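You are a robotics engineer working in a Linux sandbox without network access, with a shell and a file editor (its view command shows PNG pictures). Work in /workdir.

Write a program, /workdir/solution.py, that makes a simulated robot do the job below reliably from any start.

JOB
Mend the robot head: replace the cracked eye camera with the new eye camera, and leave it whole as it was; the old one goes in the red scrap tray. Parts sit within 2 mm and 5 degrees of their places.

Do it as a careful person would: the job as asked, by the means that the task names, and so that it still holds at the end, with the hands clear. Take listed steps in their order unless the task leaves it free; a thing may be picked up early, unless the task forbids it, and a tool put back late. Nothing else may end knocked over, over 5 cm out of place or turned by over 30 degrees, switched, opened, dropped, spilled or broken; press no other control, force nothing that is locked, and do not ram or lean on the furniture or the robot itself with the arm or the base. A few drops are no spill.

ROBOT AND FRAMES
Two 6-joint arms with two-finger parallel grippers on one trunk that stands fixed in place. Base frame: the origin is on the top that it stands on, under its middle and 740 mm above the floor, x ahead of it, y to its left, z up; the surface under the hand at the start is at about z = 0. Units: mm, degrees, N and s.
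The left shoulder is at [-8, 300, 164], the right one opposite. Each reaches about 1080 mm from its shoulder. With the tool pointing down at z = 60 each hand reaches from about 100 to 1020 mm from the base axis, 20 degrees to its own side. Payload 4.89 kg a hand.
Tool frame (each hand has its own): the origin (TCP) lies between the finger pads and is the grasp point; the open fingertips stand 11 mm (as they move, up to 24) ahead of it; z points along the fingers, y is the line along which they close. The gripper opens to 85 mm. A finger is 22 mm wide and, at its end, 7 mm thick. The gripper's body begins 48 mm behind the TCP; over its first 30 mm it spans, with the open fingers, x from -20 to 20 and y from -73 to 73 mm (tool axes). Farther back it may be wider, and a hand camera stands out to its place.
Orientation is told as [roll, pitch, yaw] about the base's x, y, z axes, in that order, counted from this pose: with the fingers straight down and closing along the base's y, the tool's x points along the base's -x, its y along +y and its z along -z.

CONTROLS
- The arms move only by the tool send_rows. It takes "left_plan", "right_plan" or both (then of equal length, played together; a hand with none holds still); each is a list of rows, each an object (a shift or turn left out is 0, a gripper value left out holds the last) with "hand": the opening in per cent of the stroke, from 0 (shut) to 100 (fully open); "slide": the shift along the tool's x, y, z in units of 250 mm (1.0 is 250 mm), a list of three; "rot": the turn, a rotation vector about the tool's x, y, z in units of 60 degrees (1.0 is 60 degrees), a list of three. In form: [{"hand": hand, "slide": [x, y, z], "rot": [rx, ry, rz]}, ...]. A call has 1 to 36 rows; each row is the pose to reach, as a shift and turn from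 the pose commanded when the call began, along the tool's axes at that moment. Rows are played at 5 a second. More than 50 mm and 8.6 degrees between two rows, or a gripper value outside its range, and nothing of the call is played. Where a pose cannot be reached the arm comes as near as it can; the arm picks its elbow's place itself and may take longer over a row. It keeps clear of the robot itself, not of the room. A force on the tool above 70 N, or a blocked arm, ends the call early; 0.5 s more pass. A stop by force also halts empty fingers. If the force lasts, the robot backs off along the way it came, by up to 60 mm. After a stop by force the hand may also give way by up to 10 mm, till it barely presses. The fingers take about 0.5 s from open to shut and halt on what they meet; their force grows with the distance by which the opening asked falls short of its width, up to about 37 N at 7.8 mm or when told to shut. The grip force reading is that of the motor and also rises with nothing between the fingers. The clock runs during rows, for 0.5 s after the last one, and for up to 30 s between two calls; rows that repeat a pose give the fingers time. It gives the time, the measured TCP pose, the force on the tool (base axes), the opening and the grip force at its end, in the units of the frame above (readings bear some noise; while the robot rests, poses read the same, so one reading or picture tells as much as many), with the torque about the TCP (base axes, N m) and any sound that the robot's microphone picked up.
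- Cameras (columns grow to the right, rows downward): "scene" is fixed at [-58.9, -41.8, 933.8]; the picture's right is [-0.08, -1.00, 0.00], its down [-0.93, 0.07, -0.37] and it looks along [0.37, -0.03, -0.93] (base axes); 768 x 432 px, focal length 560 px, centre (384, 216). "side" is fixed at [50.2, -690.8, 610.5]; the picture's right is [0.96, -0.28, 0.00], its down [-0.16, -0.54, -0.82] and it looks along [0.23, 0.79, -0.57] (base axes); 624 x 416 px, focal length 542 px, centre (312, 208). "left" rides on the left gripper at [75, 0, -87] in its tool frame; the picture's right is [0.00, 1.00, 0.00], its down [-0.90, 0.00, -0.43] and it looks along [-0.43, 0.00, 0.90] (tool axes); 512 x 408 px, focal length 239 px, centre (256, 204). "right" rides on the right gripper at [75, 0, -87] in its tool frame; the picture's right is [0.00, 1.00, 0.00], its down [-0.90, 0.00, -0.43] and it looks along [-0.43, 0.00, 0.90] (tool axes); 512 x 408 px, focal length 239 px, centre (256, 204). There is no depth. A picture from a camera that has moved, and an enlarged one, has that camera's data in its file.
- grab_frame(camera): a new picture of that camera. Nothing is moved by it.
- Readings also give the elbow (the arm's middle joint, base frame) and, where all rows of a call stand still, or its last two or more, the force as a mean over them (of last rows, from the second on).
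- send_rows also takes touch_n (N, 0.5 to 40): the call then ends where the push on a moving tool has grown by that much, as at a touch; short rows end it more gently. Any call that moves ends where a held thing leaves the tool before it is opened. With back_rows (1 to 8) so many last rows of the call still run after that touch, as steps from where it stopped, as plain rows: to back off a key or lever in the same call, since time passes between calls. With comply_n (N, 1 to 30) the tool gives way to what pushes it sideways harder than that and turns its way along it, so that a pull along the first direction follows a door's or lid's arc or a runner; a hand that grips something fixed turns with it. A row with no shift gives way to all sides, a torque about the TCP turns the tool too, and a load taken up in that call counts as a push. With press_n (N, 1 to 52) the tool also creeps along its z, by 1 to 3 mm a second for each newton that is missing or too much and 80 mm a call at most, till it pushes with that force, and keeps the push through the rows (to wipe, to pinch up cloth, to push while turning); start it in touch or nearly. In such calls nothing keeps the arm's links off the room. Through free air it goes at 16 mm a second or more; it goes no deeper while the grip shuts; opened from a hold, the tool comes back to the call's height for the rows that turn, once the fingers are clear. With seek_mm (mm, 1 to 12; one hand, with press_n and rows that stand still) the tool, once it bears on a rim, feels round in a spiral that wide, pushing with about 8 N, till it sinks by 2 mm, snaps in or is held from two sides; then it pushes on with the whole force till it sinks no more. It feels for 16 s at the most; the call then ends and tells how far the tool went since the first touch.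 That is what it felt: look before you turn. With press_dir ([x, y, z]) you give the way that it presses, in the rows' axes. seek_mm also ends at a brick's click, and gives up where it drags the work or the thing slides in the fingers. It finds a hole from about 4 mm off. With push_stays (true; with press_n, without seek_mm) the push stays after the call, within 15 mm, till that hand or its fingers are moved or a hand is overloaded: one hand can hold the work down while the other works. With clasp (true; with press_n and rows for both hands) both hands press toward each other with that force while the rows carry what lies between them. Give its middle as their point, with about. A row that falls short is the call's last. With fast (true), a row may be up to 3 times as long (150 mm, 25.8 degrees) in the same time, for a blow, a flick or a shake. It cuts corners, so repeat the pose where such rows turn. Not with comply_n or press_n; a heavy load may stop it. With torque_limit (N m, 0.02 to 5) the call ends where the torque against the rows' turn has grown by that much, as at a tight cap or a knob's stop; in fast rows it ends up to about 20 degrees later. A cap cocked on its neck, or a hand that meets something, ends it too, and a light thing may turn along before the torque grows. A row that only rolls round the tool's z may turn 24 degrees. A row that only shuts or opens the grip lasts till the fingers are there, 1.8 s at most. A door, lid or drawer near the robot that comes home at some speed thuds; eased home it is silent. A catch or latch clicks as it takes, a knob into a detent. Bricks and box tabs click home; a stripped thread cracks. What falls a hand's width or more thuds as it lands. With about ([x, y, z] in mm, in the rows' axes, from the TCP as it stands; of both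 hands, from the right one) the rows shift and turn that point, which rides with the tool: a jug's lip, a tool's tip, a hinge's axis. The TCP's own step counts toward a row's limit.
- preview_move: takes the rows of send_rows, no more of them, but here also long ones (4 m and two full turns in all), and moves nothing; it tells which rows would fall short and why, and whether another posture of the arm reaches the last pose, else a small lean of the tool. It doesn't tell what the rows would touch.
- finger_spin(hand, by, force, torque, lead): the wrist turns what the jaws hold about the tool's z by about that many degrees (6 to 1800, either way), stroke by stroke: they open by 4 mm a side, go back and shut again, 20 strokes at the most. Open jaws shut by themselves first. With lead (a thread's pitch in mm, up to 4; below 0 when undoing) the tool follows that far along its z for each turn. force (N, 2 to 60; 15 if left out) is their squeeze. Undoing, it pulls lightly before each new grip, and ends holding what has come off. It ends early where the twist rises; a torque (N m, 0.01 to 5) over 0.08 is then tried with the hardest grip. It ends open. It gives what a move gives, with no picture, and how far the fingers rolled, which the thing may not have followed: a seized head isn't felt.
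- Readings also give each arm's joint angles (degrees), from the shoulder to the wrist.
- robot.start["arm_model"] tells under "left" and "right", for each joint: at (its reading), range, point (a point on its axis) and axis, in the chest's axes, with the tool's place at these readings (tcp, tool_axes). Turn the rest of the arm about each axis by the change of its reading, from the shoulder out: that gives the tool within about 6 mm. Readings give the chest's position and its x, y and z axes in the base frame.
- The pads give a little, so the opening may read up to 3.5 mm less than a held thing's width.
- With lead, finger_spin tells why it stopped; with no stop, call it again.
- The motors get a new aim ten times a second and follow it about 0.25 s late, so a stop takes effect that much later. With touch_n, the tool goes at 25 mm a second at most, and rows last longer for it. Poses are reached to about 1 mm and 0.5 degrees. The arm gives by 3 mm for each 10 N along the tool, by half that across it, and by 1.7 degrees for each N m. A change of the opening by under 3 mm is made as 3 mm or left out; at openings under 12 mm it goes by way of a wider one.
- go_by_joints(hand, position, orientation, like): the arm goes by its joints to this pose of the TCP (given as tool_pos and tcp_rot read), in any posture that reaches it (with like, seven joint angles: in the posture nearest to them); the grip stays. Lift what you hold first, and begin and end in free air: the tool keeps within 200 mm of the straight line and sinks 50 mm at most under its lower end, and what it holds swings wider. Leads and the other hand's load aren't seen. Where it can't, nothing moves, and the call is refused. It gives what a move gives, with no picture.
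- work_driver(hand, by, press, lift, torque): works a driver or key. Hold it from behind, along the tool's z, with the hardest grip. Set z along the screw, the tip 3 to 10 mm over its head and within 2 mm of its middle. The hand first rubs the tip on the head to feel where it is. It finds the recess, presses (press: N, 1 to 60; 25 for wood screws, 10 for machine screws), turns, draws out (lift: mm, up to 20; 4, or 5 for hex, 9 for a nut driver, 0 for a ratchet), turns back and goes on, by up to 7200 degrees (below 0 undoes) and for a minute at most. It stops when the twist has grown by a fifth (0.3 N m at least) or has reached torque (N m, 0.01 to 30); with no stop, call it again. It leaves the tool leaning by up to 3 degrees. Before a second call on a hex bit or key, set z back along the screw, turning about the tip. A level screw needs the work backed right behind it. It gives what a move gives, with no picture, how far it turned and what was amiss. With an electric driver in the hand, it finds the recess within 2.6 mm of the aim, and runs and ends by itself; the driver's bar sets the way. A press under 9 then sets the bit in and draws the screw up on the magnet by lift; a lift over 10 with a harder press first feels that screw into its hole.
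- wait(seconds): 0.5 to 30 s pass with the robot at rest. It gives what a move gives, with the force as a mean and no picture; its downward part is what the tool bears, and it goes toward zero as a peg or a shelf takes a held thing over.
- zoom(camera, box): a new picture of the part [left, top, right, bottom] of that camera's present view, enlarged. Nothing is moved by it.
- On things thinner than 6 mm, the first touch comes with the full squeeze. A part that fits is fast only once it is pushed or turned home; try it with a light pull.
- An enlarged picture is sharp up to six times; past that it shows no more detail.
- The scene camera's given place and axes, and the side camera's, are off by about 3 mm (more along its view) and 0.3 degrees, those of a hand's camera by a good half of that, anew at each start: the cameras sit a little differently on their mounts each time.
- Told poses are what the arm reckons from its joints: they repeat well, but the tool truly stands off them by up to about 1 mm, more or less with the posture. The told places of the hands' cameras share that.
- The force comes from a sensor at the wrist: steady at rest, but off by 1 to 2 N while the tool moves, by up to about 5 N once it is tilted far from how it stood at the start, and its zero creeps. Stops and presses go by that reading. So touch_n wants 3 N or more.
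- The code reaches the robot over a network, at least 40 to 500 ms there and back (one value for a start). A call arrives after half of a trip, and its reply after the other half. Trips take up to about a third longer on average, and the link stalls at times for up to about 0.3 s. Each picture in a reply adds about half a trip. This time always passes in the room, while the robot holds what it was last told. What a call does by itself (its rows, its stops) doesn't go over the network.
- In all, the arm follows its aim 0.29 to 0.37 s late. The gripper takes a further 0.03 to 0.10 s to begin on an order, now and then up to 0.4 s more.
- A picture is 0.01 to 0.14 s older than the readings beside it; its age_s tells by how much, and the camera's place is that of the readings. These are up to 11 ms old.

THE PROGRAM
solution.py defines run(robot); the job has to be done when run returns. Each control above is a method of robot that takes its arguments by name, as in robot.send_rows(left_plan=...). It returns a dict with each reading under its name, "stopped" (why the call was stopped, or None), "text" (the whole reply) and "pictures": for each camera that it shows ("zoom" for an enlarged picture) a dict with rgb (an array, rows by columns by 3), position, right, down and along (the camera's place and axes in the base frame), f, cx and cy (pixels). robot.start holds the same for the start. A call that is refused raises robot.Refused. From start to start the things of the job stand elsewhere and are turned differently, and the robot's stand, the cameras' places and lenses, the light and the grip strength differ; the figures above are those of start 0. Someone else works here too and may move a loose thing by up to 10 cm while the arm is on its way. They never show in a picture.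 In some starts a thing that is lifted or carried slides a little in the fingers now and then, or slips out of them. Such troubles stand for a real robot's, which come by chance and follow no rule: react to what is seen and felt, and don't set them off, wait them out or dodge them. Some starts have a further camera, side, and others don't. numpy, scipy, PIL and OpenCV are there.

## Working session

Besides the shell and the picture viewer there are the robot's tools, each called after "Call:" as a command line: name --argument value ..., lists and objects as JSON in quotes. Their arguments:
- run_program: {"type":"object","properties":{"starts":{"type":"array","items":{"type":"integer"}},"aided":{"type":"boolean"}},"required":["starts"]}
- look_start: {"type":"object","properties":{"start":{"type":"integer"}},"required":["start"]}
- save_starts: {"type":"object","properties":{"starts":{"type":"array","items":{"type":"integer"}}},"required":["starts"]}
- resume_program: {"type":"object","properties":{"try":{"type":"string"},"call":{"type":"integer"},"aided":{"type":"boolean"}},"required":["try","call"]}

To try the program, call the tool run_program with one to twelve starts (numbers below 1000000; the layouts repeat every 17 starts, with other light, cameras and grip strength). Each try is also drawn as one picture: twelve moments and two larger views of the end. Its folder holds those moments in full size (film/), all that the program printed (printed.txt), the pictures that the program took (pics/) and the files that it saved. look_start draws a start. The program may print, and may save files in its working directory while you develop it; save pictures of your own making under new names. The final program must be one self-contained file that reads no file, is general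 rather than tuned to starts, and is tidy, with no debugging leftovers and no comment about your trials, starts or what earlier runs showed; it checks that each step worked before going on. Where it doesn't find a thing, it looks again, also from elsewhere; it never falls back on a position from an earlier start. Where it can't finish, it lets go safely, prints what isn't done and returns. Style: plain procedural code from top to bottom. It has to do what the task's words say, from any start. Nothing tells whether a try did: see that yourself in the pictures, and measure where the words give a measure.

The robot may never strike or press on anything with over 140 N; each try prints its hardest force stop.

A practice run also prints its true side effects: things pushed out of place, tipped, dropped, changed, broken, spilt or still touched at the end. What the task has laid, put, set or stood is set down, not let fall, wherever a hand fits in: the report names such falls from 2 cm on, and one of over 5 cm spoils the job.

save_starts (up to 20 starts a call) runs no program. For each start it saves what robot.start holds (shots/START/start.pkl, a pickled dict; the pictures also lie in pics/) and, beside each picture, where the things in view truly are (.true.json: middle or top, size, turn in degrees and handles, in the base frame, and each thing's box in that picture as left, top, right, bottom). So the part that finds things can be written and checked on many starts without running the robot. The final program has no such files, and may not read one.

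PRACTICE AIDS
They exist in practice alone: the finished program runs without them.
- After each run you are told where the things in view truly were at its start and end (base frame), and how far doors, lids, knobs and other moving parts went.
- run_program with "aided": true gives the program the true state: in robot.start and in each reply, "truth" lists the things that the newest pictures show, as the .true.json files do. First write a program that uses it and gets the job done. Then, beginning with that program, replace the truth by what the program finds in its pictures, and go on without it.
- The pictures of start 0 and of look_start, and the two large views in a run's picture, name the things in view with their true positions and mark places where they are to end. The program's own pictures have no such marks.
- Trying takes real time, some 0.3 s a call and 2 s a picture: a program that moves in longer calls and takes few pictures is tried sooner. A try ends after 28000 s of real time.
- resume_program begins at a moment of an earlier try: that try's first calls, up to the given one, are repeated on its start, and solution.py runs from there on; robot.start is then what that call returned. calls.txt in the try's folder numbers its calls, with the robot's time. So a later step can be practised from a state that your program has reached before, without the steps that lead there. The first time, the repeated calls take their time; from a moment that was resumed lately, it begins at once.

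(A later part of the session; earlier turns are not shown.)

```bash
cd /workdir && cat src/g_planning.py src/h_handling.py src/i_job.py hook.py
```

```text
# ---------------------------------------------------------------- choosing grasps and resting places

FROM_ABOVE = turn('z', 90) @ DOWN
READY, STANDABLE, MOVABLE = range(3)
BACK_OFF = 48
ATTITUDES = {'eye': [turn(*tip) for tip in (('x', 0), ('x', -90), ('y', 90), ('y', -90), ('x', 90), ('x', 180))],
             'ear': [turn('x', angle) for angle in (0, -90, 90)], 'cap': [turn('x', 0)]}


def grasps_round(pinch, width, face, for_seat):
    """Tool poses in a part's frame that close along the y axis of pinch on faces of that size, width apart.

    Each row holds the pose, the width, the share of the face that the pads cover, their sideways offset
    and whether the part can be put into its seat with this grasp.
    """
    spots = np.array([(x, 0, z) for x in np.linspace(-0.45, 0.45, 9) * face[0] for z in np.linspace(-0.45, 0.45, 9) * face[1]])
    rows = []
    for angle, flip, aside, depth in itertools.product(range(0, 360, 5), (0, 180), (0, -4, 4, -8, 8), (9.5, 7, 5, 3, 1, -1.5, -4)):
        tip = turn('y', angle) @ turn('z', flip) @ shift(aside, 0, depth)
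        local = apply(inverse(tip), spots)
        cover = np.mean((np.abs(local[:, 0]) < 11) & (local[:, 2] < 0))
        if cover > 0.25:
            seats = for_seat and flip == 0 and min(angle, 360 - angle) <= 25 and abs(aside) <= 4 and cover > 0.6
            rows.append((pinch @ tip @ shift(0, 0, -tip_reach(width)), width, cover, abs(aside), seats))
    return rows


@functools.cache
def grasp_table(kind):
    if kind == 'eye':
        rows = (grasps_round(FROM_ABOVE, 24, (18, 23), True)
                + grasps_round(shift(0, -6, 0) @ DOWN, 30, (15, 15), False)
                + grasps_round(shift(0, 0, -4) @ turn('x', 90) @ DOWN, 31, (13, 9), False))
    elif kind == 'ear':
        rows = (grasps_round(shift(0, 0, 6) @ FROM_ABOVE, 30, (13, 12), True)
                + grasps_round(shift(0, 0, 14) @ DOWN, 13, (20, 22), False))
    else:
        rows = [row for yaw in (0, -30, 30, -60, 60)
                for row in grasps_round(KNOB @ shift(0, 0, 10) @ turn('z', yaw) @ FROM_ABOVE, 40, (10, 19), True)]
    return [np.array(column) for column in zip(*rows)]


def lean_of(tools):
    return np.degrees(np.arccos(np.clip(-tools[..., 2, 2], -1, 1)))


def clear_of_table(tools, widths):
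    """Which of these tool poses keep the fingers and the camera off the table."""
    lowest = (tools[:, 2, 3] + tools[:, 2, 2] * tip_reach(widths) - 11 * np.abs(tools[:, 2, 0])
              - (widths / 2 + 7) * np.abs(tools[:, 2, 1]))
    return (lowest > 1.4) & ((tools @ (81, 0, -100, 1))[:, 2] > 34) & (lean_of(tools) < 62)


def resting(shape, attitude):
    """The pose of the shape on the table, turned like the attitude, with its middle over the origin."""
    return shift(*-apply(attitude, shape['middle'])[:2], -apply(attitude, shape['corners'])[:, 2].min()) @ attitude


def backed(tool, by=BACK_OFF):
    return tool @ shift(0, 0, -by)


def way_in(tool):
    return [backed(tool), tool]


def way_down(tool):
    return [raised(tool, 35), tool, backed(tool)]


def opening_at(tool, width, obstacles, held):
    """An opening with which the fingers get to the tool pose and away again, or None."""
    obstacles = obstacles + [(ROBOT, np.eye(4))]
    if not (posture(tool)[0] and posture(backed(tool))[0]) or clearance(spheres_at(tool, width), obstacles) < 1.4:
        return None
    for gap in (width + 11, width + 5.5):
        sweep = np.vstack([spheres_at(backed(tool, by), gap) for by in (0, 12, 28, BACK_OFF)])
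        if clearance(sweep, obstacles + [held]) > 1.4:
            return gap
    return None


def suits_seat(part, grasp, width):
    """Is there room for the fingers when the part is put into its seat with this grasp?"""
    head = job.places['head']
    seat = head @ SEATS[job.seat_of[part]]
    rest = head_model(tuple(sorted(pair for pair in job.fitted.items() if pair[0] != part and comes_before(pair[0], part))))
    return opening_at(seat @ grasp, width, [(rest, head)], (SHAPES[part], seat)) is not None


def comes_before(first, second):
    """May the first part be in the head while the second is put in?"""
    order = ('eye', 'cap', 'ear')
    return order.index(kind_of(first)) <= order.index(kind_of(second)) and first != 'cracked eye'


def grasp_choices(part, pose, obstacles):
    """Yields (pose, grasp, width, opening, use) for the ways to take the part, the most useful first."""
    grasps, widths, cover, aside, for_seat = grasp_table(kind_of(part))
    off = lean_of(grasps)
    rests = [clear_of_table(resting(SHAPES[part], attitude) @ grasps, widths) for attitude in ATTITUDES[kind_of(part)]]
    use = np.where(for_seat, READY, np.where(rests[0], STANDABLE, MOVABLE))
    poses = [pose, pose @ turn('z', 180)] if kind_of(part) == 'ear' else [pose]
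    choices = []
    for number, pose in enumerate(poses):
        tools = pose @ grasps
        lean = lean_of(tools)
        cost = np.choose(use, [off + 0.3 * lean, 300 + np.maximum(off, lean) + 0.2 * lean, 600 + 0.3 * off + 0.7 * lean])
        cost += 50 * (1 - cover) + aside + 25 * number + 20 * np.abs(grasps[:, 2, 1]) + 10 * np.abs(grasps[:, 1, 1])
        choices += [(cost[k], k, pose) for k in np.flatnonzero(clear_of_table(tools, widths) & np.any(rests, axis=0))]
    for _, k, pose in sorted(choices, key=lambda choice: choice[0]):
        gap = opening_at(pose @ grasps[k], widths[k], obstacles, (SHAPES[part], pose))
        if gap and (use[k] != READY or part == 'cracked eye' or suits_seat(part, grasps[k], widths[k])):
            yield pose, grasps[k], widths[k], gap, use[k]


def plan_grasp(part, pose, obstacles):
    choice = first_reachable(grasp_choices(part, pose, obstacles), lambda choice: way_in(choice[0] @ choice[1]))
    if choice is None:
        raise Mishap(f'the fingers cannot get at the {part}')
    return choice


def free_spots(radius):
    """Bare places on the table with that much room round them, the handiest first."""
    cells = CELLS[job.bare]
    reach = norm(cells[:, :2] - SHOULDER[:2])
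    cells = cells[(reach > 270) & (reach < 740) & (cells[:, 0] > 140) & (cells[:, 0] < 440) & (cells[:, 1] < 300)]
    room = np.min([distance_to(cells + height * UP, shape, pose) for height in (3, 20, 60)
                   for shape, pose in things() + [(ROBOT, np.eye(4))]] + [wall_distance(cells) - 25], axis=0)
    cost = norm(cells - job.aim[:3, 3]) + 0.7 * norm(cells - job.places['head'][:3, 3]) + 6 * (radius + 45 - room).clip(0)
    spots = []
    for cell in cells[np.argsort(cost)][room[np.argsort(cost)] > radius]:
        if all(norm(cell - other) > 45 for other in spots):
            spots.append(cell)
    return spots[:12]


def rest_choices(spots, attitudes):
    """Yields (pose, opening) for the ways to set the held part down on the spots, with little turning first."""
    shape, now = SHAPES[job.held], posture(job.aim)[1]
    for attitude, spot in itertools.product(attitudes, spots):
        poses = [shift(*spot) @ turn('z', yaw) @ resting(shape, attitude) for yaw in range(0, 360, 20)]
        for pose in sorted(poses, key=lambda pose: abs(posture(pose @ inverse(job.grip))[1] - now)):
            gap = opening_at(pose @ inverse(job.grip), job.width, things(), (shape, pose))
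            if gap:
                yield pose, gap


def handy(part, pose):
    """Could the part be taken from this pose by a grasp that gets the job on?"""
    if tilt(pose) < 5:
        tools = [pose @ shift(0, 0, 30) @ FROM_ABOVE @ turn('z', spare) for spare in (-25, 25)]
        return all(posture(tool)[0] and clearance(spheres_at(tool, 45), things() + [(ROBOT, np.eye(4))]) > 4
                   for tool in tools) and reachable([tool_at((*OPEN_SPACE, 200), 20), tools[0]])
    choice = next(grasp_choices(part, pose, things()), None)
    return (choice is not None and choice[4] < MOVABLE
            and reachable([tool_at((*OPEN_SPACE, 200), 20), *way_in(choice[0] @ choice[1])]))


def plan_rest(*wishes):
    """The first of the choices for setting the held part down that the arm can reach."""
    for choices in wishes:
        choice = first_reachable(choices, lambda choice: way_down(choice[0] @ inverse(job.grip)))
        if choice:
            return choice
    raise Mishap(f'there is no place to set the {job.held} down')


# ---------------------------------------------------------------- handling parts

ENTRY = {'eye': 8.3, 'ear': 12.0, 'cap': 40.0}


def close_on(part, grasp, width):
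    """Shuts the fingers on the part and checks that they hold it."""
    job.force_zero = read_force()
    set_fingers(0)
    if abs(read_gap() - width) > 3.5:
        set_fingers(width + 8)
        raise Mishap(f'the fingers did not close on the {part} as they should')
    job.held, job.width, job.grip = part, read_gap(), inverse(grasp)


def let_go(gap):
    """Opens the fingers and draws them back.  Gives the pose in which the part was left."""
    pose, job.held = read_tool() @ job.grip, None
    set_fingers(gap)
    move(backed(job.aim), step=8)
    return pose


def felt():
    return read_force() - job.force_zero


def nudge(rise):
    """A small step up or down in which the hand also yields to what pushes it sideways."""
    side = felt()[:2]
    side = 0.13 * side * (norm(side) > 1.2)
    if not play([shift(*side, rise) @ job.aim], free=False):
        raise Mishap('the arm was stopped')


def pick_up(part):
    """Takes a loose part and lifts it.  Tells how useful the grasp is."""
    if part not in job.places:
        locate(part)
    job.places[part], grasp, width, gap, use = plan_grasp(part, job.places[part], things(part))
    travel(backed(job.places[part] @ grasp), gap)
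    if not track(part, [look_at(SHAPES[part], job.places[part])], NEAR_VERTICAL, (3, 2, 1.3, 1), 0.66):
        lose_track(part)
        raise Mishap(f'the {part} is not where it was')
    tool = job.places[part] @ grasp
    move(backed(tool))
    approach(tool)
    close_on(part, grasp, width)
    del job.places[part]
    move(raised(job.aim, 25), step=8)
    measure_grip()
    return use


def set_down(pose, gap, ground):
    """Sets the held part down gently in that pose, where the ground has that colour."""
    part = job.held
    travel(raised(pose @ inverse(job.grip), 35))
    check_place(apply(pose, SHAPES[part]['middle']), SHAPES[part]['radius'], ground)
    measure_grip()
    tool = pose @ inverse(job.grip)
    approach(raised(tool, 5))
    job.force_zero = read_force()
    if move(raised(tool, -7), step=1, free=False, touch_n=3):
        raise Mishap(f'the {part} met no support')
    if felt()[2] > 3:
        nudge(0.25 * (felt()[2] - 1))
    job.places[part] = let_go(gap)


def check_place(point, radius, colour):
    """Makes sure that the place under the hand still shows nothing but that colour."""
    view = look()
    ring = np.vstack([circle(2 * radius * share) for share in (0.4, 0.8, 1.2)])
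    pixels, _ = project(view, np.c_[ring + point[:2], np.zeros(len(ring))])
    seen = colours_at(colours_without(view, carried(view['tool']), 4), pixels)
    if np.sum((seen != colour) & (seen != UNSEEN)) > 6 + 0.15 * np.sum(seen == colour):
        raise Mishap('the place is not as it was')


def park():
    """Sets the held part down on the bare table: upright if it can be done, and handy to take up again."""
    part, spots = job.held, free_spots(SHAPES[job.held]['radius'] + 12)
    attitudes = [attitude for attitude in ATTITUDES[kind_of(part)] if lean_of(attitude @ inverse(job.grip)) < 70]
    attitudes.sort(key=lambda attitude: lean_of(attitude @ inverse(job.grip)) * (tilt(attitude) > 0))
    good = (choice for choice in rest_choices(spots, attitudes) if handy(part, choice[0]))
    set_down(*plan_rest(good, rest_choices(spots, attitudes)), WOOD)


def pull_out(part):
    """Takes a part out of the head, straight up and without lifting the head."""
    seat = SEATS[job.fitted[part]]
    pose, grasp, width, gap, _ = plan_grasp(part, job.places['head'] @ seat, things('head') + [head_without(part)])
    seat = inverse(job.places['head']) @ pose
    tool = pose @ grasp
    travel(at_height(tool, cruise_height(tool)), gap)
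    measure_head()
    approach(raised(job.places['head'] @ seat @ grasp, 22))
    measure_head()
    check_seat(part)
    approach(job.places['head'] @ seat @ grasp)
    close_on(part, grasp, width)
    start = read_tool()[2, 3]
    nudge(0)
    while kind_of(part) != 'cap' and read_tool()[2, 3] - start < ENTRY[kind_of(part)]:
        if felt()[2] < -12:
            while felt()[2] < -2:
                nudge(-1.5)
            let_go(gap)
            raise Mishap(f'the {part} sticks')
        nudge(1.2 if felt()[2] < -1.5 or read_tool()[2, 3] - start < 3 else 2.5)
    job.seat_of[part] = job.fitted.pop(part)
    if not move(raised(job.aim, 46 if part == 'cap' else 22), step=5, touch_n=10):
        raise Mishap(f'the {part} catches on the head')


def push_home(part, height):
    """Pushes the held part down till the TCP is at that height and the part has snapped in.  Tells whether it did."""
    for _ in range(24):
        left, force = read_tool()[2, 3] - height, felt()[2]
        if part == 'cap' and force > 4 and left < 1.3 or part != 'cap' and 'snap' in job.sounds:
            return True
        if force > (13 if left > ENTRY[kind_of(part)] - 1.5 or part == 'cap' else 30) or left < -4:
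            return force > 30 and abs(left) < 1.5
        nudge(-1.3)
    return False


def put_in(part):
    """Puts the held part into its seat and lets go of it."""
    seat, entry = SEATS[job.seat_of[part]], ENTRY[kind_of(part)]

    def seated():
        return job.places['head'] @ seat @ inverse(job.grip)

    behind = job.places['head'][:3, 1] * (35 if part == 'cap' else 10)
    travel(shift(*behind) @ at_height(seated(), cruise_height(seated())))
    measure_head()
    measure_grip()
    if part != 'cap':
        approach(raised(seated(), entry + 22))
        measure_head()
        measure_grip()
    move(at_height(seated(), job.aim[2, 3]))
    gap = opening_at(seated(), job.width, things(), (SHAPES[part], seated() @ job.grip)) or job.width + 5.5
    approach(raised(seated(), entry + 4))
    job.force_zero, job.sounds = read_force(), ''
    move(raised(seated(), -3), step=2 if part == 'cap' else 1.2, free=False, touch_n=5)
    height = seated()[2, 3]
    if not push_home(part, height):
        move(at_height(job.aim, height + entry + 15), step=4, free=False)
        raise Mishap(f'the {part} did not go home')
    if felt()[2] > 3:
        nudge(0.28 * (felt()[2] - 2))
    let_go(gap)
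    job.fitted[part] = job.seat_of[part]
    measure_head()
    check_seat(part)


# ---------------------------------------------------------------- the job


def begin(robot):
    job.robot, job.reading, job.sounds = robot, robot.start, ''
    job.camera_offset, job.wood, job.force_zero = np.eye(4), None, np.zeros(3)
    job.places, job.last_seen, job.held = {}, {}, None
    job.fitted = {'left ear': 'left ear', 'right ear': 'right ear', 'cap': 'cap',
                  'cracked eye': 'left eye', 'sound eye': 'right eye'}
    job.seat_of = {**job.fitted, 'new eye': 'left eye'}
    job.bare, job.wall = np.zeros((2, *CELLS.shape[:2]), bool)
    job.room = np.full(job.bare.shape, 1000.0)
    reset_aim()
    park_left_arm()
    move(tool_at((SURVEYS[0][0][0], job.aim[1, 3], CEILING), 0), 85)


def take_stock():
    survey()
    calibrate()


def make_handy(part):
    """Turns a loose part, setting it down in between, until it can be taken the way it goes into its seat."""
    for _ in range(5):
        if job.held is None:
            if part not in job.places:
                locate(part)
            if plan_grasp(part, job.places[part], things(part))[4] == READY:
                return
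            pick_up(part)
        park()
        if not examine(part, lose_track(part)):
            raise Mishap(f'the {part} did not stay where it was set down')
    raise Mishap(f'the {part} could not be stood up')


def take_off(part):
    if part in job.fitted:
        pull_out(part)
    if job.held == part:
        park()


def tell_eyes_apart():
    """Sees which of the two eyes in the open head is the cracked one."""
    head = job.places['head']
    travel(viewpoint(apply(head, (0, -35, 95)), heading(head) + 90, 175, 0.42))
    measure_head()
    view = look(apply(job.places['head'], (0, -35, 95)), 75)
    scores = {seat: likeness(CRACKED_EYE, job.places['head'] @ SEATS[seat], [view])
              - likeness(GOOD_EYE, job.places['head'] @ SEATS[seat], [view]) for seat in ('left eye', 'right eye')}
    sound, cracked = sorted(scores, key=scores.get)
    if scores[cracked] - scores[sound] < 0.2:
        raise Mishap('the two eyes look alike')
    job.fitted.update({'cracked eye': cracked, 'sound eye': sound})
    job.seat_of.update({'cracked eye': cracked, 'new eye': cracked})


def scrap_cracked_eye():
    if 'cracked eye' in job.fitted:
        pull_out('cracked eye')
    elif job.held is None:
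        pick_up('cracked eye')
    offsets = sorted(itertools.product((0, -25, 25), (0, -14, 14)), key=norm)
    spots = apply(job.places['tray'], np.c_[offsets, np.full(9, 4)])
    attitudes = [attitude for attitude in ATTITUDES['eye'] if lean_of(attitude @ inverse(job.grip)) < 70]
    leaning = [attitudes[0] @ turn(*lean) for lean in (('x', 25), ('y', 25), ('y', -25), ('x', -25))]
    set_down(*plan_rest(*(rest_choices(spots, [attitude]) for attitude in attitudes + leaning)), RED)


def install(part):
    if part in job.fitted:
        measure_head()
        return check_seat(part)
    if job.held is None:
        make_handy(part)
        pick_up(part)
    put_in(part)


def recover():
    """Gets the hand up and clear after a mishap, and looks at everything anew."""
    if job.held is None and read_gap() < 5:
        set_fingers(20)
    move(at_height(job.aim, cruise_height(job.aim)), step=10, free=False, touch_n=15)
    survey()


def keep_trying(step, *parts, tries=6):
    for attempt in range(tries):
        try:
            if attempt:
                recover()
            return step(*parts)
        except Mishap as mishap:
            print(f'Trouble: {mishap}.')
            if attempt == tries - 1:
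                raise


def run(robot):
    begin(robot)
    keep_trying(take_stock)
    keep_trying(make_handy, 'new eye')
    for part in ('left ear', 'right ear', 'cap'):
        keep_trying(take_off, part)
    keep_trying(tell_eyes_apart)
    keep_trying(scrap_cracked_eye)
    for part in ('new eye', 'cap', 'right ear', 'left ear'):
        keep_trying(install, part)
    travel(tool_at((280, -250, CEILING), 0), 85)
    print('The head is mended.')


# ======== development hook (not part of the final program)
import warnings; warnings.simplefilter('ignore'); import pickle as _pk, time as _tm, traceback as _tb
_LOG = open('log.txt', 'w'); _VIEWS = []; _T0 = _tm.time(); _print = print
def _s(T): return ' '.join(f'{x:.1f}' for x in np.r_[T[:3, 3], Rotation.from_matrix(T[:3, :3]).as_euler('xyz', degrees=True)])
def _v(x): return ' '.join(f'{a:.1f}' for a in x)
def _l(*a):
    _LOG.write(f"[{getattr(job, 'reading', {}).get('t', 0):.0f} c{_N[0]}] " + ' '.join(str(x) for x in a) + '\n'); _LOG.flush()
def print(*a): _l('PRINT', *a); _print(f"t{job.reading['t']:.0f} c{_N[0]}", *a)
_N = [0]
class _Robot:
    def __init__(s, r): s.r = r; s.start = r.start; s.Refused = r.Refused
    def __getattr__(s, k):
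        def f(**kw):
            _N[0] += 1; out = getattr(s.r, k)(**kw)
            if 'truth' in out: job.truth = out['truth']
            if k == 'preview_move' and any('fall short' in q for q in out): _l('   preview:', out['text'][:120].replace('\n', ' | '))
            return out
        return f
def _wrap(name, after=None, before=False):
    f = globals()[name]
    def g(*a, **k):
        if before: _l('>', name, *[x for x in a if isinstance(x, str)])
        r = f(*a, **k)
        if after: after(r, *a, **k)
        return r
    globals()[name] = g
def _play(poses, gap=None, free=True, _f=play, **o):
    try: return _f(poses, gap, free, **o)
    finally:
        r = job.reading; extra = [x for x in r['text'].splitlines() if not x.startswith(('left_', 'right_', 't:', 'chest', 'right joints'))]; extra = [x[:90] for x in extra]
        _l(f"   play n{len(poses)} {'' if free else 'C'} {o or ''} to {_s(poses[-1] @ DOWN)} err {_v(read_tool()[:3, 3] - poses[-1][:3, 3])} {apart(read_tool(), poses[-1])[1]:.1f}d F {_v(read_force())} T {' '.join(f'{x:.2f}' for x in r['right_torque'])} gap {r['right_finger_gap']}/{gap} {r['right_grip_force']}N", *extra)
play = _play
def _look(v, *a):
    _VIEWS.append(dict({k: x for k, x in v.items() if k not in ('fingers', 'colours', 'rgb')}, jpg=cv2.imencode('.png', v['rgb'])[1], gap=read_gap(), truth=getattr(job, 'truth', None), call=_N[0], wood=job.wood,
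                       state=_pk.dumps({k: x for k, x in vars(job).items() if k not in ('robot', 'reading', 'truth')})))
    v['n'] = len(_VIEWS) - 1
_wrap('look', _look)
def _name(shape): return next((n for n, s in SHAPES.items() if s is shape), 'head')
def _bf(r, shape, poses, views, *a, **k):
    _l(f"  fit {_name(shape)} views {[v['n'] for v in views]} q {r[1]:.2f} -> {_s(r[0])} moved {_v(apart(r[0], poses[0]))}")
    for v in views: _VIEWS[v['n']].setdefault('fits', []).append((_name(shape), dict(job.fitted), r[0], r[1]))
_wrap('best_fit', _bf)
_wrap('fit_with_mount', lambda r, *a: _l('  calib', _s(r[0]), 'offset', _v(untwist(r[1]) * [1, 1, 1, 57, 57, 57]), round(r[2], 2)))
_wrap('plan_grasp', lambda r, p, *a: _l('  grasp', p, 'use', r[4], 'width', r[2], 'gap', r[3], 'in part', _s(r[1] @ DOWN), 'lean', round(float(lean_of(r[0] @ r[1])))))
_wrap('measure_grip', lambda r: _l('  grip', _s(inverse(job.grip) @ DOWN)))
_wrap('stray_points', lambda r, *a: _l('  stray', [_v(p) + f' s{s:.2f}' for p, s in r[:5]]))
for _n in ('survey', 'locate', 'examine', 'pick_up', 'set_down', 'pull_out', 'put_in', 'make_handy', 'recover', 'tell_eyes_apart'): _wrap(_n, before=True)
_run = run
def run(robot):
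    try: _run(_Robot(robot))
    except Exception: _l(_tb.format_exc()); _print(_tb.format_exc()[-200:])
    finally: _pk.dump(_VIEWS, open('views.pkl', 'wb')); _print(f'calls {_N[0]} views {len(_VIEWS)} real {_tm.time() - _T0:.0f}s')
```

Call:
run_program --starts '[7,0,9,16,14,1]' --aided true

```text
start 7: the program ran to its end; ended at 443 s after 500 calls; force stops 0; side effects: none; picture: runs/015_start7/film.png
truly, at the start (base frame, mm): robot head middle [239.0, -4.0, 56.0], turned -92.0 degrees; skull cap middle [262.0, -4.0, 101.0], turned -92.0 degrees; eye camera middle [229.0, 18.0, 89.0], turned -92.0 degrees; eye camera middle [131.0, -263.0, 13.0], turned -161.0 degrees; pointed ear middle [285.0, 28.0, 127.0], turned -92.0 degrees; pointed ear middle [283.0, -38.0, 127.0], turned -92.0 degrees; cracked eye camera middle [227.0, -24.0, 89.0], turned -92.0 degrees; head scrap top [153.0, 168.0, 4.0], turned -68.0 degrees; head leaflet middle [523.0, -4.0, 133.0], turned -87.0 degrees; spare eye board middle [199.0, -217.0, 14.0], turned -83.0 degrees; red scrap tray middle [153.0, 168.0, 14.0], turned -68.0 degrees; fuse and relay board middle [490.0, -240.0, 614.0], turned -90.0 degrees
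truly, at the end (base frame, mm): robot head middle [239.0, -4.0, 56.0], turned -92.0 degrees; skull cap middle [262.0, -5.0, 101.0], turned -92.0 degrees; eye camera middle [229.0, 18.0, 89.0], turned -92.0 degrees; eye camera middle [227.0, -24.0, 89.0], turned -92.0 degrees; pointed ear middle [285.0, 28.0, 127.0], turned -92.0 degrees; pointed ear middle [283.0, -38.0, 127.0], turned -92.0 degrees; cracked eye camera middle [157.0, 164.0, 16.0], turned 60.0 degrees; head scrap top [154.0, 168.0, 4.0], turned -68.0 degrees; spare eye board middle [199.0, -217.0, 14.0], turned -83.0 degrees; head leaflet middle [523.0, -4.0, 133.0], turned -87.0 degrees; red scrap tray middle [154.0, 168.0, 14.0], turned -68.0 degrees; fuse and relay board middle [490.0, -240.0, 614.0], turned -90.0 degrees
t443 c500 The head is mended.
calls 500 views 69 real 775s

start 0: the program ran to its end; ended at 1422 s after 1108 calls; force stops 0; side effects: none; picture: runs/015_start0/film.png
truly, at the start (base frame, mm): robot head middle [233.0, -79.0, 56.0], turned -137.0 degrees; skull cap middle [248.0, -96.0, 101.0], turned -137.0 degrees; eye camera middle [241.0, -56.0, 89.0], turned -137.0 degrees; eye camera middle [221.0, -233.0, 14.0], turned 172.0 degrees; pointed ear middle [288.0, -89.0, 127.0], turned -137.0 degrees; pointed ear middle [239.0, -134.0, 127.0], turned -137.0 degrees; cracked eye camera middle [210.0, -85.0, 89.0], turned -137.0 degrees; head scrap top [284.0, 137.0, 4.0], turned -87.0 degrees; spare eye board middle [283.0, -278.0, 14.0], turned -98.0 degrees; head leaflet middle [583.0, -33.0, 133.0], turned -82.0 degrees; red scrap tray middle [284.0, 137.0, 14.0], turned -87.0 degrees
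truly, at the end (base frame, mm): robot head middle [233.0, -79.0, 56.0], turned -137.0 degrees; skull cap middle [248.0, -96.0, 101.0], turned -137.0 degrees; eye camera middle [241.0, -56.0, 89.0], turned -137.0 degrees; eye camera middle [385.0, -153.0, 12.0], turned -100.0 degrees; pointed ear middle [288.0, -89.0, 127.0], turned -137.0 degrees; pointed ear middle [239.0, -134.0, 127.0], turned -137.0 degrees; cracked eye camera middle [210.0, -85.0, 89.0], turned -137.0 degrees; head scrap top [284.0, 137.0, 4.0], turned -87.0 degrees; spare eye board middle [283.0, -278.0, 14.0], turned -98.0 degrees; head leaflet middle [583.0, -33.0, 133.0], turned -82.0 degrees; red scrap tray middle [284.0, 137.0, 14.0], turned -87.0 degrees
t112 c86 Trouble: the new eye is not where it was.
t396 c301 Trouble: the new eye could not be stood up.
t652 c503 Trouble: the new eye could not be stood up.
t909 c705 Trouble: the new eye could not be stood up.
t1166 c907 Trouble: the new eye could not be stood up.
t1422 c1108 Trouble: the new eye could not be stood up.
ution.py", line 1588, in g
    r = f(*a, **k)
  File "solution.py", line 1485, in make_handy
    raise Mishap(f'the {part} could not be stood up')
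<run_path>.Mishap: the new eye could not be stood up

calls 1108 views 211 real 2086s

start 9: the program ran to its end; ended at 391 s after 343 calls; force stops 0; side effects: none; picture: runs/015_start9/film.png
truly, at the start (base frame, mm): robot head middle [233.0, -57.0, 56.0], turned -72.0 degrees; skull cap middle [255.0, -50.0, 101.0], turned -72.0 degrees; eye camera middle [216.0, -40.0, 89.0], turned -72.0 degrees; eye camera middle [210.0, -201.0, 23.0], turned -137.0 degrees; pointed ear middle [265.0, -12.0, 127.0], turned -72.0 degrees; pointed ear middle [286.0, -75.0, 127.0], turned -72.0 degrees; cracked eye camera middle [229.0, -80.0, 89.0], turned -72.0 degrees; head scrap top [160.0, 203.0, 4.0], turned -76.0 degrees; head leaflet middle [500.0, -131.0, 133.0], turned -95.0 degrees; red scrap tray middle [160.0, 203.0, 14.0], turned -76.0 degrees; spare eye board middle [199.0, -227.0, 14.0], turned -83.0 degrees; fuse and relay board middle [490.0, -290.0, 614.0], turned -90.0 degrees; motor card board middle [490.0, 190.0, 614.0], turned -90.0 degrees; purple motor card middle [432.0, 159.0, 635.0], turned -90.0 degrees; purple motor card middle [432.0, 103.0, 635.0], turned -90.0 degrees; purple motor card middle [432.0, 215.0, 635.0], turned -90.0 degrees
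truly, at the end (base frame, mm): robot head middle [233.0, -57.0, 56.0], turned -72.0 degrees; skull cap middle [254.0, -50.0, 101.0], turned -72.0 degrees; eye camera middle [216.0, -40.0, 89.0], turned -72.0 degrees; eye camera middle [229.0, -80.0, 89.0], turned -72.0 degrees; pointed ear middle [265.0, -12.0, 127.0], turned -72.0 degrees; pointed ear middle [285.0, -75.0, 127.0], turned -72.0 degrees; cracked eye camera middle [162.0, 199.0, 16.0], turned 60.0 degrees; head scrap top [160.0, 203.0, 4.0], turned -76.0 degrees; spare eye board middle [199.0, -227.0, 14.0], turned -83.0 degrees; head leaflet middle [500.0, -131.0, 133.0], turned -95.0 degrees; motor card board middle [490.0, 190.0, 614.0], turned -90.0 degrees; purple motor card middle [432.0, 271.0, 635.0], turned -90.0 degrees; orange clamp bar middle [498.0, 190.0, 623.0], turned -90.0 degrees; black thumb nut middle [548.0, 220.0, 619.0], turned -90.0 degrees; purple motor card middle [432.0, 215.0, 635.0], turned -90.0 degrees; red scrap tray middle [160.0, 203.0, 14.0], turned -76.0 degrees
t391 c343 The head is mended.
calls 343 views 69 real 645s

start 16: the program ran to its end; ended at 430 s after 333 calls; force stops 0; side effects: none; picture: runs/015_start16/film.png
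truly, at the start (base frame, mm): robot head middle [348.0, -124.0, 56.0], turned -90.0 degrees; skull cap middle [371.0, -124.0, 101.0], turned -90.0 degrees; eye camera middle [337.0, -103.0, 89.0], turned -90.0 degrees; eye camera middle [219.0, -345.0, 15.0], turned -137.0 degrees; pointed ear middle [393.0, -91.0, 127.0], turned -90.0 degrees; pointed ear middle [393.0, -157.0, 127.0], turned -90.0 degrees; cracked eye camera middle [337.0, -145.0, 89.0], turned -90.0 degrees; head scrap top [248.0, 169.0, 4.0], turned -77.0 degrees; purple motor card middle [532.0, 104.0, 635.0], turned -90.0 degrees; purple motor card middle [532.0, 160.0, 635.0], turned -90.0 degrees; purple motor card middle [532.0, 216.0, 635.0], turned -90.0 degrees; motor card board middle [590.0, 190.0, 614.0], turned -90.0 degrees; leg controller chassis middle [590.0, -50.0, 645.0], turned 0.0 degrees; orange clamp bar middle [598.0, 190.0, 623.0], turned -90.0 degrees; fuse and relay board middle [590.0, -290.0, 614.0], turned -90.0 degrees; spare eye board middle [291.0, -267.0, 14.0], turned -94.0 degrees
truly, at the end (base frame, mm): robot head middle [348.0, -124.0, 56.0], turned -90.0 degrees; skull cap middle [371.0, -124.0, 101.0], turned -90.0 degrees; eye camera middle [337.0, -103.0, 89.0], turned -90.0 degrees; eye camera middle [337.0, -145.0, 89.0], turned -90.0 degrees; pointed ear middle [393.0, -91.0, 127.0], turned -90.0 degrees; pointed ear middle [393.0, -157.0, 127.0], turned -90.0 degrees; cracked eye camera middle [236.0, 167.0, 16.0], turned -100.0 degrees; head scrap top [248.0, 169.0, 4.0], turned -77.0 degrees; spare eye board middle [291.0, -267.0, 14.0], turned -94.0 degrees; purple motor card middle [532.0, 160.0, 635.0], turned -90.0 degrees; motor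 card board middle [590.0, 190.0, 614.0], turned -90.0 degrees; purple motor card middle [532.0, 104.0, 635.0], turned -90.0 degrees; purple motor card middle [532.0, 216.0, 635.0], turned -90.0 degrees; purple motor card middle [532.0, 272.0, 635.0], turned -90.0 degrees; orange clamp bar middle [598.0, 190.0, 623.0], turned -90.0 degrees; red scrap tray middle [248.0, 169.0, 14.0], turned -77.0 degrees
t430 c333 The head is mended.
calls 333 views 68 real 661s

start 14: the program ran to its end; ended at 719 s after 541 calls; force stops 0; side effects: none; picture: runs/015_start14/film.png
truly, at the start (base frame, mm): robot head middle [290.0, -69.0, 56.0], turned -70.0 degrees; skull cap middle [311.0, -61.0, 101.0], turned -70.0 degrees; eye camera middle [272.0, -53.0, 89.0], turned -70.0 degrees; eye camera middle [198.0, -358.0, 23.0], turned -20.0 degrees; pointed ear middle [321.0, -22.0, 127.0], turned -70.0 degrees; pointed ear middle [343.0, -84.0, 127.0], turned -70.0 degrees; cracked eye camera middle [287.0, -92.0, 89.0], turned -70.0 degrees; head scrap top [196.0, 125.0, 4.0], turned -75.0 degrees; green blade fuse middle [478.0, -256.0, 628.0], turned -90.0 degrees; red blade fuse middle [478.0, -312.0, 628.0], turned -90.0 degrees; yellow blade fuse middle [478.0, -368.0, 628.0], turned -90.0 degrees; fuse and relay board middle [540.0, -340.0, 614.0], turned -90.0 degrees; leg controller chassis middle [540.0, -100.0, 645.0], turned 0.0 degrees; motor card board middle [540.0, 140.0, 614.0], turned -90.0 degrees; red processor module middle [565.0, -268.0, 624.0], turned -90.0 degrees; head leaflet middle [537.0, -74.0, 133.0], turned -82.0 degrees
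truly, at the end (base frame, mm): robot head middle [290.0, -69.0, 56.0], turned -70.0 degrees; skull cap middle [312.0, -60.0, 101.0], turned -70.0 degrees; eye camera middle [272.0, -53.0, 89.0], turned -70.0 degrees; eye camera middle [286.0, -92.0, 89.0], turned -70.0 degrees; pointed ear middle [321.0, -22.0, 127.0], turned -70.0 degrees; pointed ear middle [343.0, -84.0, 127.0], turned -70.0 degrees; cracked eye camera middle [186.0, 119.0, 16.0], turned -60.0 degrees; head scrap top [196.0, 125.0, 4.0], turned -75.0 degrees; spare eye board middle [217.0, -330.0, 14.0], turned -72.0 degrees; head leaflet middle [537.0, -74.0, 133.0], turned -82.0 degrees; red scrap tray middle [196.0, 125.0, 14.0], turned -75.0 degrees; motor card board middle [540.0, 140.0, 614.0], turned -90.0 degrees; green blade fuse middle [478.0, -256.0, 628.0], turned -90.0 degrees; red blade fuse middle [478.0, -312.0, 628.0], turned -90.0 degrees; yellow blade fuse middle [478.0, -368.0, 628.0], turned -90.0 degrees; fuse and relay board middle [540.0, -340.0, 614.0], turned -90.0 degrees
t86 c72 Trouble: the new eye slipped out of the fingers.
t205 c165 Trouble: the new eye is not where it was.
t718 c541 The head is mended.
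calls 541 views 91 real 1073s

start 1: the program ran to its end; ended at 398 s after 486 calls; force stops 0; side effects: none; picture: runs/015_start1/film.png
truly, at the start (base frame, mm): robot head middle [174.0, -3.0, 56.0], turned -105.0 degrees; skull cap middle [196.0, -9.0, 101.0], turned -105.0 degrees; eye camera middle [169.0, 20.0, 89.0], turned -105.0 degrees; eye camera middle [192.0, -218.0, 23.0], turned -139.0 degrees; pointed ear middle [226.0, 17.0, 127.0], turned -105.0 degrees; pointed ear middle [209.0, -47.0, 127.0], turned -105.0 degrees; cracked eye camera middle [158.0, -21.0, 89.0], turned -105.0 degrees; head scrap top [246.0, 233.0, 4.0], turned -121.0 degrees; head leaflet middle [545.0, 61.0, 133.0], turned -87.0 degrees; spare eye board middle [227.0, -175.0, 14.0], turned -118.0 degrees; red scrap tray middle [246.0, 233.0, 14.0], turned -121.0 degrees; leg controller chassis middle [540.0, 0.0, 645.0], turned 0.0 degrees; green blade fuse middle [478.0, -156.0, 628.0], turned -90.0 degrees; red blade fuse middle [478.0, -212.0, 628.0], turned -90.0 degrees; fuse and relay board middle [540.0, -240.0, 614.0], turned -90.0 degrees
truly, at the end (base frame, mm): robot head middle [174.0, -3.0, 56.0], turned -105.0 degrees; skull cap middle [196.0, -10.0, 101.0], turned -105.0 degrees; eye camera middle [169.0, 20.0, 89.0], turned -105.0 degrees; eye camera middle [158.0, -21.0, 89.0], turned -105.0 degrees; pointed ear middle [226.0, 17.0, 127.0], turned -105.0 degrees; pointed ear middle [209.0, -47.0, 127.0], turned -105.0 degrees; cracked eye camera middle [245.0, 229.0, 16.0], turned -20.0 degrees; head scrap top [246.0, 233.0, 4.0], turned -121.0 degrees; spare eye board middle [227.0, -175.0, 14.0], turned -118.0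 degrees; head leaflet middle [545.0, 61.0, 133.0], turned -87.0 degrees; red scrap tray middle [246.0, 233.0, 14.0], turned -121.0 degrees; leg controller chassis middle [540.0, 0.0, 645.0], turned 0.0 degrees; red blade fuse middle [478.0, -212.0, 628.0], turned -90.0 degrees; green blade fuse middle [478.0, -156.0, 628.0], turned -90.0 degrees; fuse and relay board middle [540.0, -240.0, 614.0], turned -90.0 degrees
t398 c486 The head is mended.
calls 486 views 69 real 746s
```

```bash
cd /workdir && grep -v '   play' runs/015_start0/log.txt | grep -v preview | sed -n 1,110p | cut -c1-170
```

```text
[5 c2] > survey
[11 c14]   fit head views [0, 1, 2] q 0.83 -> 248.1 -93.8 3.4 0.2 0.3 -137.0 moved 3.4 2.2
[11 c14]   fit tray views [0, 1, 2] q 0.80 -> 283.6 138.4 2.9 -0.5 -0.1 92.6 moved 3.3 2.1
[11 c14]   fit board views [0, 1, 2] q 0.83 -> 282.5 -276.1 2.1 0.1 -0.1 -98.3 moved 2.7 0.3
[11 c14]   fit leaflet views [0, 1, 2] q 0.82 -> 587.8 -29.9 1.3 -0.4 0.5 -81.5 moved 7.5 1.6
[27 c30]   calib 248.7 -95.3 0.1 0.0 0.0 -137.3 offset -0.8 0.2 4.3 0.1 -0.1 0.1 0.96
[27 c30]   fit tray views [0, 1, 2] q 0.80 -> 285.1 136.6 -0.6 -0.5 -0.2 92.1 moved 4.1 0.5
[27 c30]   fit board views [0, 1, 2] q 0.85 -> 283.2 -277.5 -1.2 0.1 -0.0 -98.4 moved 3.7 0.1
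[27 c30] > make_handy new eye
[27 c30] > locate new eye
[27 c30]   stray ['225.0 -235.0 11.0 s0.51']
[27 c30] > examine new eye
[38 c42]   fit board views [7, 8, 9] q 0.89 -> 283.4 -277.5 -0.9 0.1 0.0 -98.4 moved 0.4 0.1
[38 c42]   fit new eye views [7, 8, 9] q 0.81 -> 227.5 -233.5 17.5 59.3 -55.2 171.5 moved 9.3 148.8
[38 c42]   fit new eye views [7, 8, 9] q 0.81 -> 227.5 -233.5 17.5 59.3 -55.2 171.5 moved 0.0 0.0
[38 c43]   grasp new eye use 2 width 30 gap 35.5 in part 21.7 -6.0 7.9 -0.0 -70.0 -180.0 lean 29
[38 c43] > pick_up new eye
[38 c44]   grasp new eye use 2 width 30 gap 35.5 in part 21.7 -6.0 7.9 -0.0 -70.0 -180.0 lean 29
[51 c49]   fit new eye views [10] q 0.94 -> 227.0 -233.6 18.1 58.2 -54.7 173.1 moved 0.8 1.0
[59 c54]   fit new eye views [11] q 0.91 -> 228.1 -234.0 42.6 59.7 -55.5 170.8 moved 1.3 1.3
[59 c54]   grip 23.2 -6.1 7.4 -0.7 -71.3 -179.4
[59 c56] > set_down
[79 c62]   fit new eye views [13] q 0.91 -> 402.3 -154.9 48.3 4.2 -88.0 -124.3 moved 1.5 1.9
[79 c62]   grip 21.5 -5.9 8.6 -0.4 -69.5 -179.5
[88 c66] > examine new eye
[101 c80]   fit new eye views [14, 15, 16] q 0.92 -> 403.1 -153.7 12.1 89.1 -89.4 151.0 moved 10.1 170.9
[101 c80]   fit new eye views [14, 15, 16] q 0.92 -> 403.1 -153.7 12.2 74.2 -89.4 165.8 moved 0.0 0.2
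[101 c81]   grasp new eye use 1 width 30 gap 41 in part 16.3 -6.0 10.7 0.0 45.0 0.0 lean 45
[101 c81] > pick_up new eye
[101 c82]   grasp new eye use 1 width 30 gap 41 in part 16.3 -6.0 10.7 0.0 45.0 0.0 lean 45
[112 c86]   fit new eye views [17] q 0.00 -> 403.1 -153.7 12.2 74.2 -89.4 165.8 moved 0.0 0.0
[112 c86] PRINT Trouble: the new eye is not where it was.
[112 c86] > recover
[118 c87] > survey
[130 c100]   fit head views [18, 19, 20] q 0.79 -> 249.4 -95.6 -0.5 0.2 0.1 -137.0 moved 1.0 0.4
[130 c100]   fit tray views [18, 19, 20] q 0.79 -> 285.6 137.2 -1.9 -0.8 -0.3 92.5 moved 1.6 0.5
[130 c100]   fit board views [18, 19, 20] q 0.86 -> 283.3 -277.6 -1.1 0.1 0.1 -98.5 moved 0.3 0.1
[130 c100]   fit leaflet views [18, 19, 20] q 0.86 -> 582.3 -33.4 3.6 -0.9 0.2 -82.0 moved 6.8 0.7
[130 c100] > make_handy new eye
[130 c100] > locate new eye
[130 c100]   stray ['395.0 -155.0 11.0 s0.52']
[130 c100] > examine new eye
[142 c112]   fit new eye views [21, 22, 23] q 0.92 -> 403.4 -153.9 12.1 112.3 -88.7 127.5 moved 9.3 177.2
[142 c112]   fit new eye views [21, 22, 23] q 0.93 -> 403.4 -153.9 12.2 105.6 -88.6 134.3 moved 0.1 0.2
[142 c113]   grasp new eye use 1 width 30 gap 41 in part 15.7 -6.0 7.9 0.0 50.0 0.0 lean 40
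[142 c113] > pick_up new eye
[142 c114]   grasp new eye use 1 width 30 gap 41 in part 15.7 -6.0 7.9 0.0 50.0 0.0 lean 40
[162 c121]   fit new eye views [24] q 0.78 -> 403.2 -154.2 12.2 110.8 -88.8 129.0 moved 0.3 0.3
[170 c126]   fit new eye views [25] q 0.95 -> 402.9 -153.5 37.4 68.3 -88.7 171.4 moved 0.4 0.9
[170 c126]   grip 15.6 -5.9 7.8 0.1 49.2 0.4
[170 c128] > set_down
[176 c133]   fit new eye views [27] q 0.85 -> 401.7 -155.3 54.7 0.1 -0.0 -100.1 moved 0.1 0.2
[176 c133]   grip 15.6 -6.1 7.7 0.2 49.2 0.3
[184 c137] > examine new eye
[197 c150]   fit new eye views [28, 29, 30] q 0.92 -> 387.6 -152.8 18.1 32.9 0.8 -92.2 moved 3.3 89.7
[197 c150]   fit new eye views [28, 29, 30] q 0.92 -> 387.6 -152.8 18.1 32.9 0.8 -92.3 moved 0.0 0.1
[197 c151]   grasp new eye use 1 width 24 gap 35 in part 0.0 3.9 14.6 0.0 -15.0 -90.0 lean 18
[197 c151] > pick_up new eye
[197 c152]   grasp new eye use 1 width 24 gap 35 in part 0.0 3.9 14.6 0.0 -15.0 -90.0 lean 18
[211 c157]   fit new eye views [31] q 0.94 -> 387.7 -152.9 17.9 32.6 0.3 -92.3 moved 0.3 0.6
[219 c162]   fit new eye views [32] q 0.93 -> 387.9 -153.0 43.0 33.1 0.2 -92.3 moved 0.3 0.7
[219 c162]   grip -0.1 3.8 14.7 -0.0 -15.7 -90.0
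[219 c164] > set_down
[224 c169]   fit new eye views [34] q 0.93 -> 401.5 -156.0 54.5 0.7 0.0 -100.3 moved 0.3 0.9
[224 c169]   grip -0.1 3.8 14.3 -0.1 -16.6 -90.0
[233 c173] > examine new eye
[246 c187]   fit new eye views [35, 36, 37] q 0.65 -> 388.2 -153.6 18.6 89.3 58.1 -11.9 moved 5.4 96.7
[246 c187]   fit new eye views [35, 36, 37] q 0.93 -> 388.0 -153.3 18.2 32.9 0.5 -100.5 moved 0.5 88.8
[246 c188]   grasp new eye use 1 width 24 gap 35 in part 0.0 3.9 14.6 0.0 -15.0 -90.0 lean 18
[246 c188] > pick_up new eye
[246 c189]   grasp new eye use 1 width 24 gap 35 in part 0.0 3.9 14.6 0.0 -15.0 -90.0 lean 18
[262 c195]   fit new eye views [38] q 0.93 -> 387.8 -153.4 18.0 32.6 0.1 -100.3 moved 0.4 0.5
[270 c200]   fit new eye views [39] q 0.93 -> 388.5 -153.2 42.6 33.0 0.1 -100.0 moved 0.6 0.5
[270 c200]   grip -0.0 3.8 15.0 0.1 -15.5 -90.1
[270 c202] > set_down
[274 c207]   fit new eye views [41] q 0.93 -> 400.9 -155.9 55.1 1.2 0.3 -100.1 moved 0.5 1.2
[274 c207]   grip -0.0 3.8 14.6 0.2 -16.7 -90.2
[283 c211] > examine new eye
[296 c225]   fit new eye views [42, 43, 44] q 0.66 -> 389.8 -153.8 18.3 88.6 58.4 -12.8 moved 5.7 98.3
[296 c225]   fit new eye views [42, 43, 44] q 0.92 -> 389.6 -153.5 18.1 32.5 0.2 -100.6 moved 0.4 88.7
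[296 c226]   grasp new eye use 1 width 24 gap 35 in part 0.0 3.9 14.6 0.0 -15.0 -90.0 lean 18
[296 c226] > pick_up new eye
[296 c227]   grasp new eye use 1 width 24 gap 35 in part 0.0 3.9 14.6 0.0 -15.0 -90.0 lean 18
[312 c233]   fit new eye views [45] q 0.94 -> 389.3 -153.4 17.9 32.5 0.0 -100.4 moved 0.3 0.3
[320 c238]   fit new eye views [46] q 0.93 -> 389.3 -153.6 42.5 32.3 -0.3 -100.4 moved 0.6 0.2
[320 c238]   grip -0.0 3.3 14.9 -0.1 -14.8 -89.9
[320 c240] > set_down
[324 c245]   fit new eye views [48] q 0.93 -> 401.3 -155.7 55.2 1.8 0.1 -100.2 moved 0.5 2.0
[324 c245]   grip -0.0 3.5 14.4 -0.1 -16.8 -89.9
[333 c249] > examine new eye
[346 c263]   fit new eye views [49, 50, 51] q 0.66 -> 388.7 -153.9 18.8 88.2 58.2 -12.9 moved 4.9 96.9
[346 c263]   fit new eye views [49, 50, 51] q 0.91 -> 388.5 -153.5 18.7 32.6 0.1 -100.2 moved 0.4 88.5
[346 c264]   grasp new eye use 1 width 24 gap 35 in part 0.0 3.9 14.6 0.0 -15.0 -90.0 lean 18
[346 c264] > pick_up new eye
[346 c265]   grasp new eye use 1 width 24 gap 35 in part 0.0 3.9 14.6 0.0 -15.0 -90.0 lean 18
[362 c271]   fit new eye views [52] q 0.94 -> 388.6 -153.5 18.2 32.5 -0.0 -100.3 moved 0.5 0.2
[370 c276]   fit new eye views [53] q 0.93 -> 388.0 -153.3 42.9 31.8 0.1 -100.4 moved 0.5 0.7
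[370 c276]   grip -0.0 4.1 14.9 -0.1 -14.3 -89.9
[370 c278] > set_down
[374 c283]   fit new eye views [55] q 0.94 -> 401.9 -156.0 55.0 1.8 0.1 -100.3 moved 0.7 1.9
[374 c283]   grip 0.0 4.2 14.2 -0.2 -16.2 -89.8
[383 c287] > examine new eye
[396 c301]   fit new eye views [56, 57, 58] q 0.77 -> 383.0 -152.8 18.4 147.5 -0.7 79.3 moved 4.3 17.1
[396 c301]   fit new eye views [56, 57, 58] q 0.93 -> 383.0 -152.8 18.4 32.4 0.5 -100.7 moved 0.1 179.8
[396 c301] PRINT Trouble: the new eye could not be stood up.
[396 c301] > recover
[399 c302] > survey
[407 c314]   fit head views [59, 60, 61] q 0.77 -> 249.4 -95.9 -0.4 0.2 0.0 -137.0 moved 0.3 0.0
[407 c314]   fit tray views [59, 60, 61] q 0.81 -> 285.5 137.2 -1.9 -0.9 -0.4 92.2 moved 0.2 0.4
[407 c314]   fit board views [59, 60, 61] q 0.86 -> 283.3 -277.7 -1.2 0.3 0.1 -98.5 moved 0.1 0.1
```

```bash
cd /workdir && cat t6.py | head -30; cat vv.py; sed -n '/c80\]/,/c87\]/p' runs/015_start0/log.txt | cut -c1-220; grep -n "c15[0-2]\]" runs/015_start0/log.txt | cut -c1-200
```

```text
import sys
from vv import *
for _f in sorted(glob.glob('/workdir/src/[e-i]_*.py')): exec(compile(open(_f).read(),_f,'exec'))
import vv
def setup(V,n):
    vars(job).clear(); vars(job).update(V[n]['job'])
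if __name__=='__main__':
  ims=[]
  for run,ns,part,drop in (('013_start14',[26,27,28],'new eye',0),('013_start14',list(range(35,42)),'new eye',0),('013_start9',[26,27,28],'right ear',0),('012_start3',[50,51,52],'cap',0),('013_start0',[10,11,12],'new eye',0),
        ('013_start7',[3,4,5,6],'new eye',0),('013_start7',[3,4,5,6],'left ear',0),('013_start7',[3,4,5,6],'left ear','left ear'),('013_start7',[3,4,5,6],'cap','cap'),('013_start1',[34,35],'cracked eye','cracked eye'),('013_start1',[34,35],'new eye',0)):
    V=views(run); setup(V,ns[-1]+1); W=[V[n] for n in ns]
    if ns[0]==3:
        for v in W: v['camera']=v['camera']@job.camera_offset
    job.places.pop(part,None)
    if drop: job.fitted.pop(drop)
    P,q=find_upright(SHAPES['leaflet'],V[:3],(70,-540),(640,400)); job.places['leaflet']=P
    job.bare[:]=False; job.wall[:]=False; map_table(V[:3])
    t=time.time(); pts=stray_points(SHAPES[part],W)
    print(run,part,drop,[(np.round(p).tolist(),round(float(s),2)) for p,s in pts[:5]],round(time.time()-t,1))
    m=np.nan_to_num(stray_map(SHAPES[part],W[1]))[1:-1,1:-1]; im=W[1]['rgb'].copy(); im[...,1]=np.clip(im[...,1]+m*400,0,255); ims.append(cv2.resize(im,None,fx=.75,fy=.75))
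  mont(ims,'m1.png',4)
# python3 vv.py out cols scale RUN:n,n,n ...   shows logged views with their last fits
import sys
from dv import *
def views(run):
    V=pickle.load(open(f'/workdir/runs/{run}/views.pkl','rb'))
    for v in V:
        v['rgb']=cv2.imdecode(v['jpg'],1); v['fingers']=finger_model(round(v['gap'])); v['colours']=colour_map(v['rgb'],v['wood']); v['job']=pickle.loads(v['state'])
    return V
def fitshape(name,fitted): return head_model(tuple(sorted(fitted.items()))) if name=='head' else SHAPES[name]
if __name__=='__main__':
    ims=[]
    for a in sys.argv[4:]:
        run,ns=a.split(':'); V=views(run)
        for n in ns.split(','):
            raw=n.endswith('r'); v=V[int(n.rstrip('r'))]; last={}
            for name,fitted,pose,q in v.get('fits',[]): last[name]=(fitshape(name,fitted),pose)
            ims.append(overlay(v,[] if raw else last.values(),float(sys.argv[3])))
    mont(ims,sys.argv[1],int(sys.argv[2]))
[101 c80]   fit new eye views [14, 15, 16] q 0.92 -> 403.1 -153.7 12.1 89.1 -89.4 151.0 moved 10.1 170.9
[101 c80]   fit new eye views [14, 15, 16] q 0.92 -> 403.1 -153.7 12.2 74.2 -89.4 165.8 moved 0.0 0.2
[101 c81]   grasp new eye use 1 width 30 gap 41 in part 16.3 -6.0 10.7 0.0 45.0 0.0 lean 45
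[101 c81] > pick_up new eye
[101 c82]   grasp new eye use 1 width 30 gap 41 in part 16.3 -6.0 10.7 0.0 45.0 0.0 lean 45
[106 c84]    play n11   to 419.7 -111.9 192.5 0.8 -44.8 -120.5 err 0.3 -0.3 0.4 0.1d F -1.6 -2.2 -0.8 T 0.14 -0.11 0.05 gap 40.8/41 0.0N hardest press of base, trunk or arm so far: 47 N stops so far: 1
[112 c85]    play n5  {'touch_n': 7} to 419.7 -111.9 62.5 0.8 -44.8 -120.5 err -0.4 -0.1 0.1 0.1d F -0.8 -1.6 -0.3 T 0.12 -0.05 0.02 gap 40.8/41 0.0N hardest press of base, trunk or arm so far: 47 N stops so far: 1
[112 c86]   fit new eye views [17] q 0.00 -> 403.1 -153.7 12.2 74.2 -89.4 165.8 moved 0.0 0.0
[112 c86] PRINT Trouble: the new eye is not where it was.
[112 c86] > recover
[118 c87]    play n14 C {'touch_n': 15} to 419.6 -112.0 192.5 0.8 -44.8 -120.5 err -0.4 -0.1 -0.5 0.2d F -1.3 -1.6 -1.5 T 0.00 -0.06 0.06 gap 40.8/None 0.1N hardest press of base, trunk or arm so far: 47 N stops so far: 
114:[197 c150]   fit new eye views [28, 29, 30] q 0.92 -> 387.6 -152.8 18.1 32.9 0.8 -92.2 moved 3.3 89.7
115:[197 c150]   fit new eye views [28, 29, 30] q 0.92 -> 387.6 -152.8 18.1 32.9 0.8 -92.3 moved 0.0 0.1
116:[197 c151]   grasp new eye use 1 width 24 gap 35 in part 0.0 3.9 14.6 0.0 -15.0 -90.0 lean 18
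117:[197 c151] > pick_up new eye
118:[197 c152]   grasp new eye use 1 width 24 gap 35 in part 0.0 3.9 14.6 0.0 -15.0 -90.0 lean 18
```

```bash
cd /workdir && python3 vv.py m1.png 3 1 015_start0:14,17,24,28,29,31
```

```text
(no output)
```

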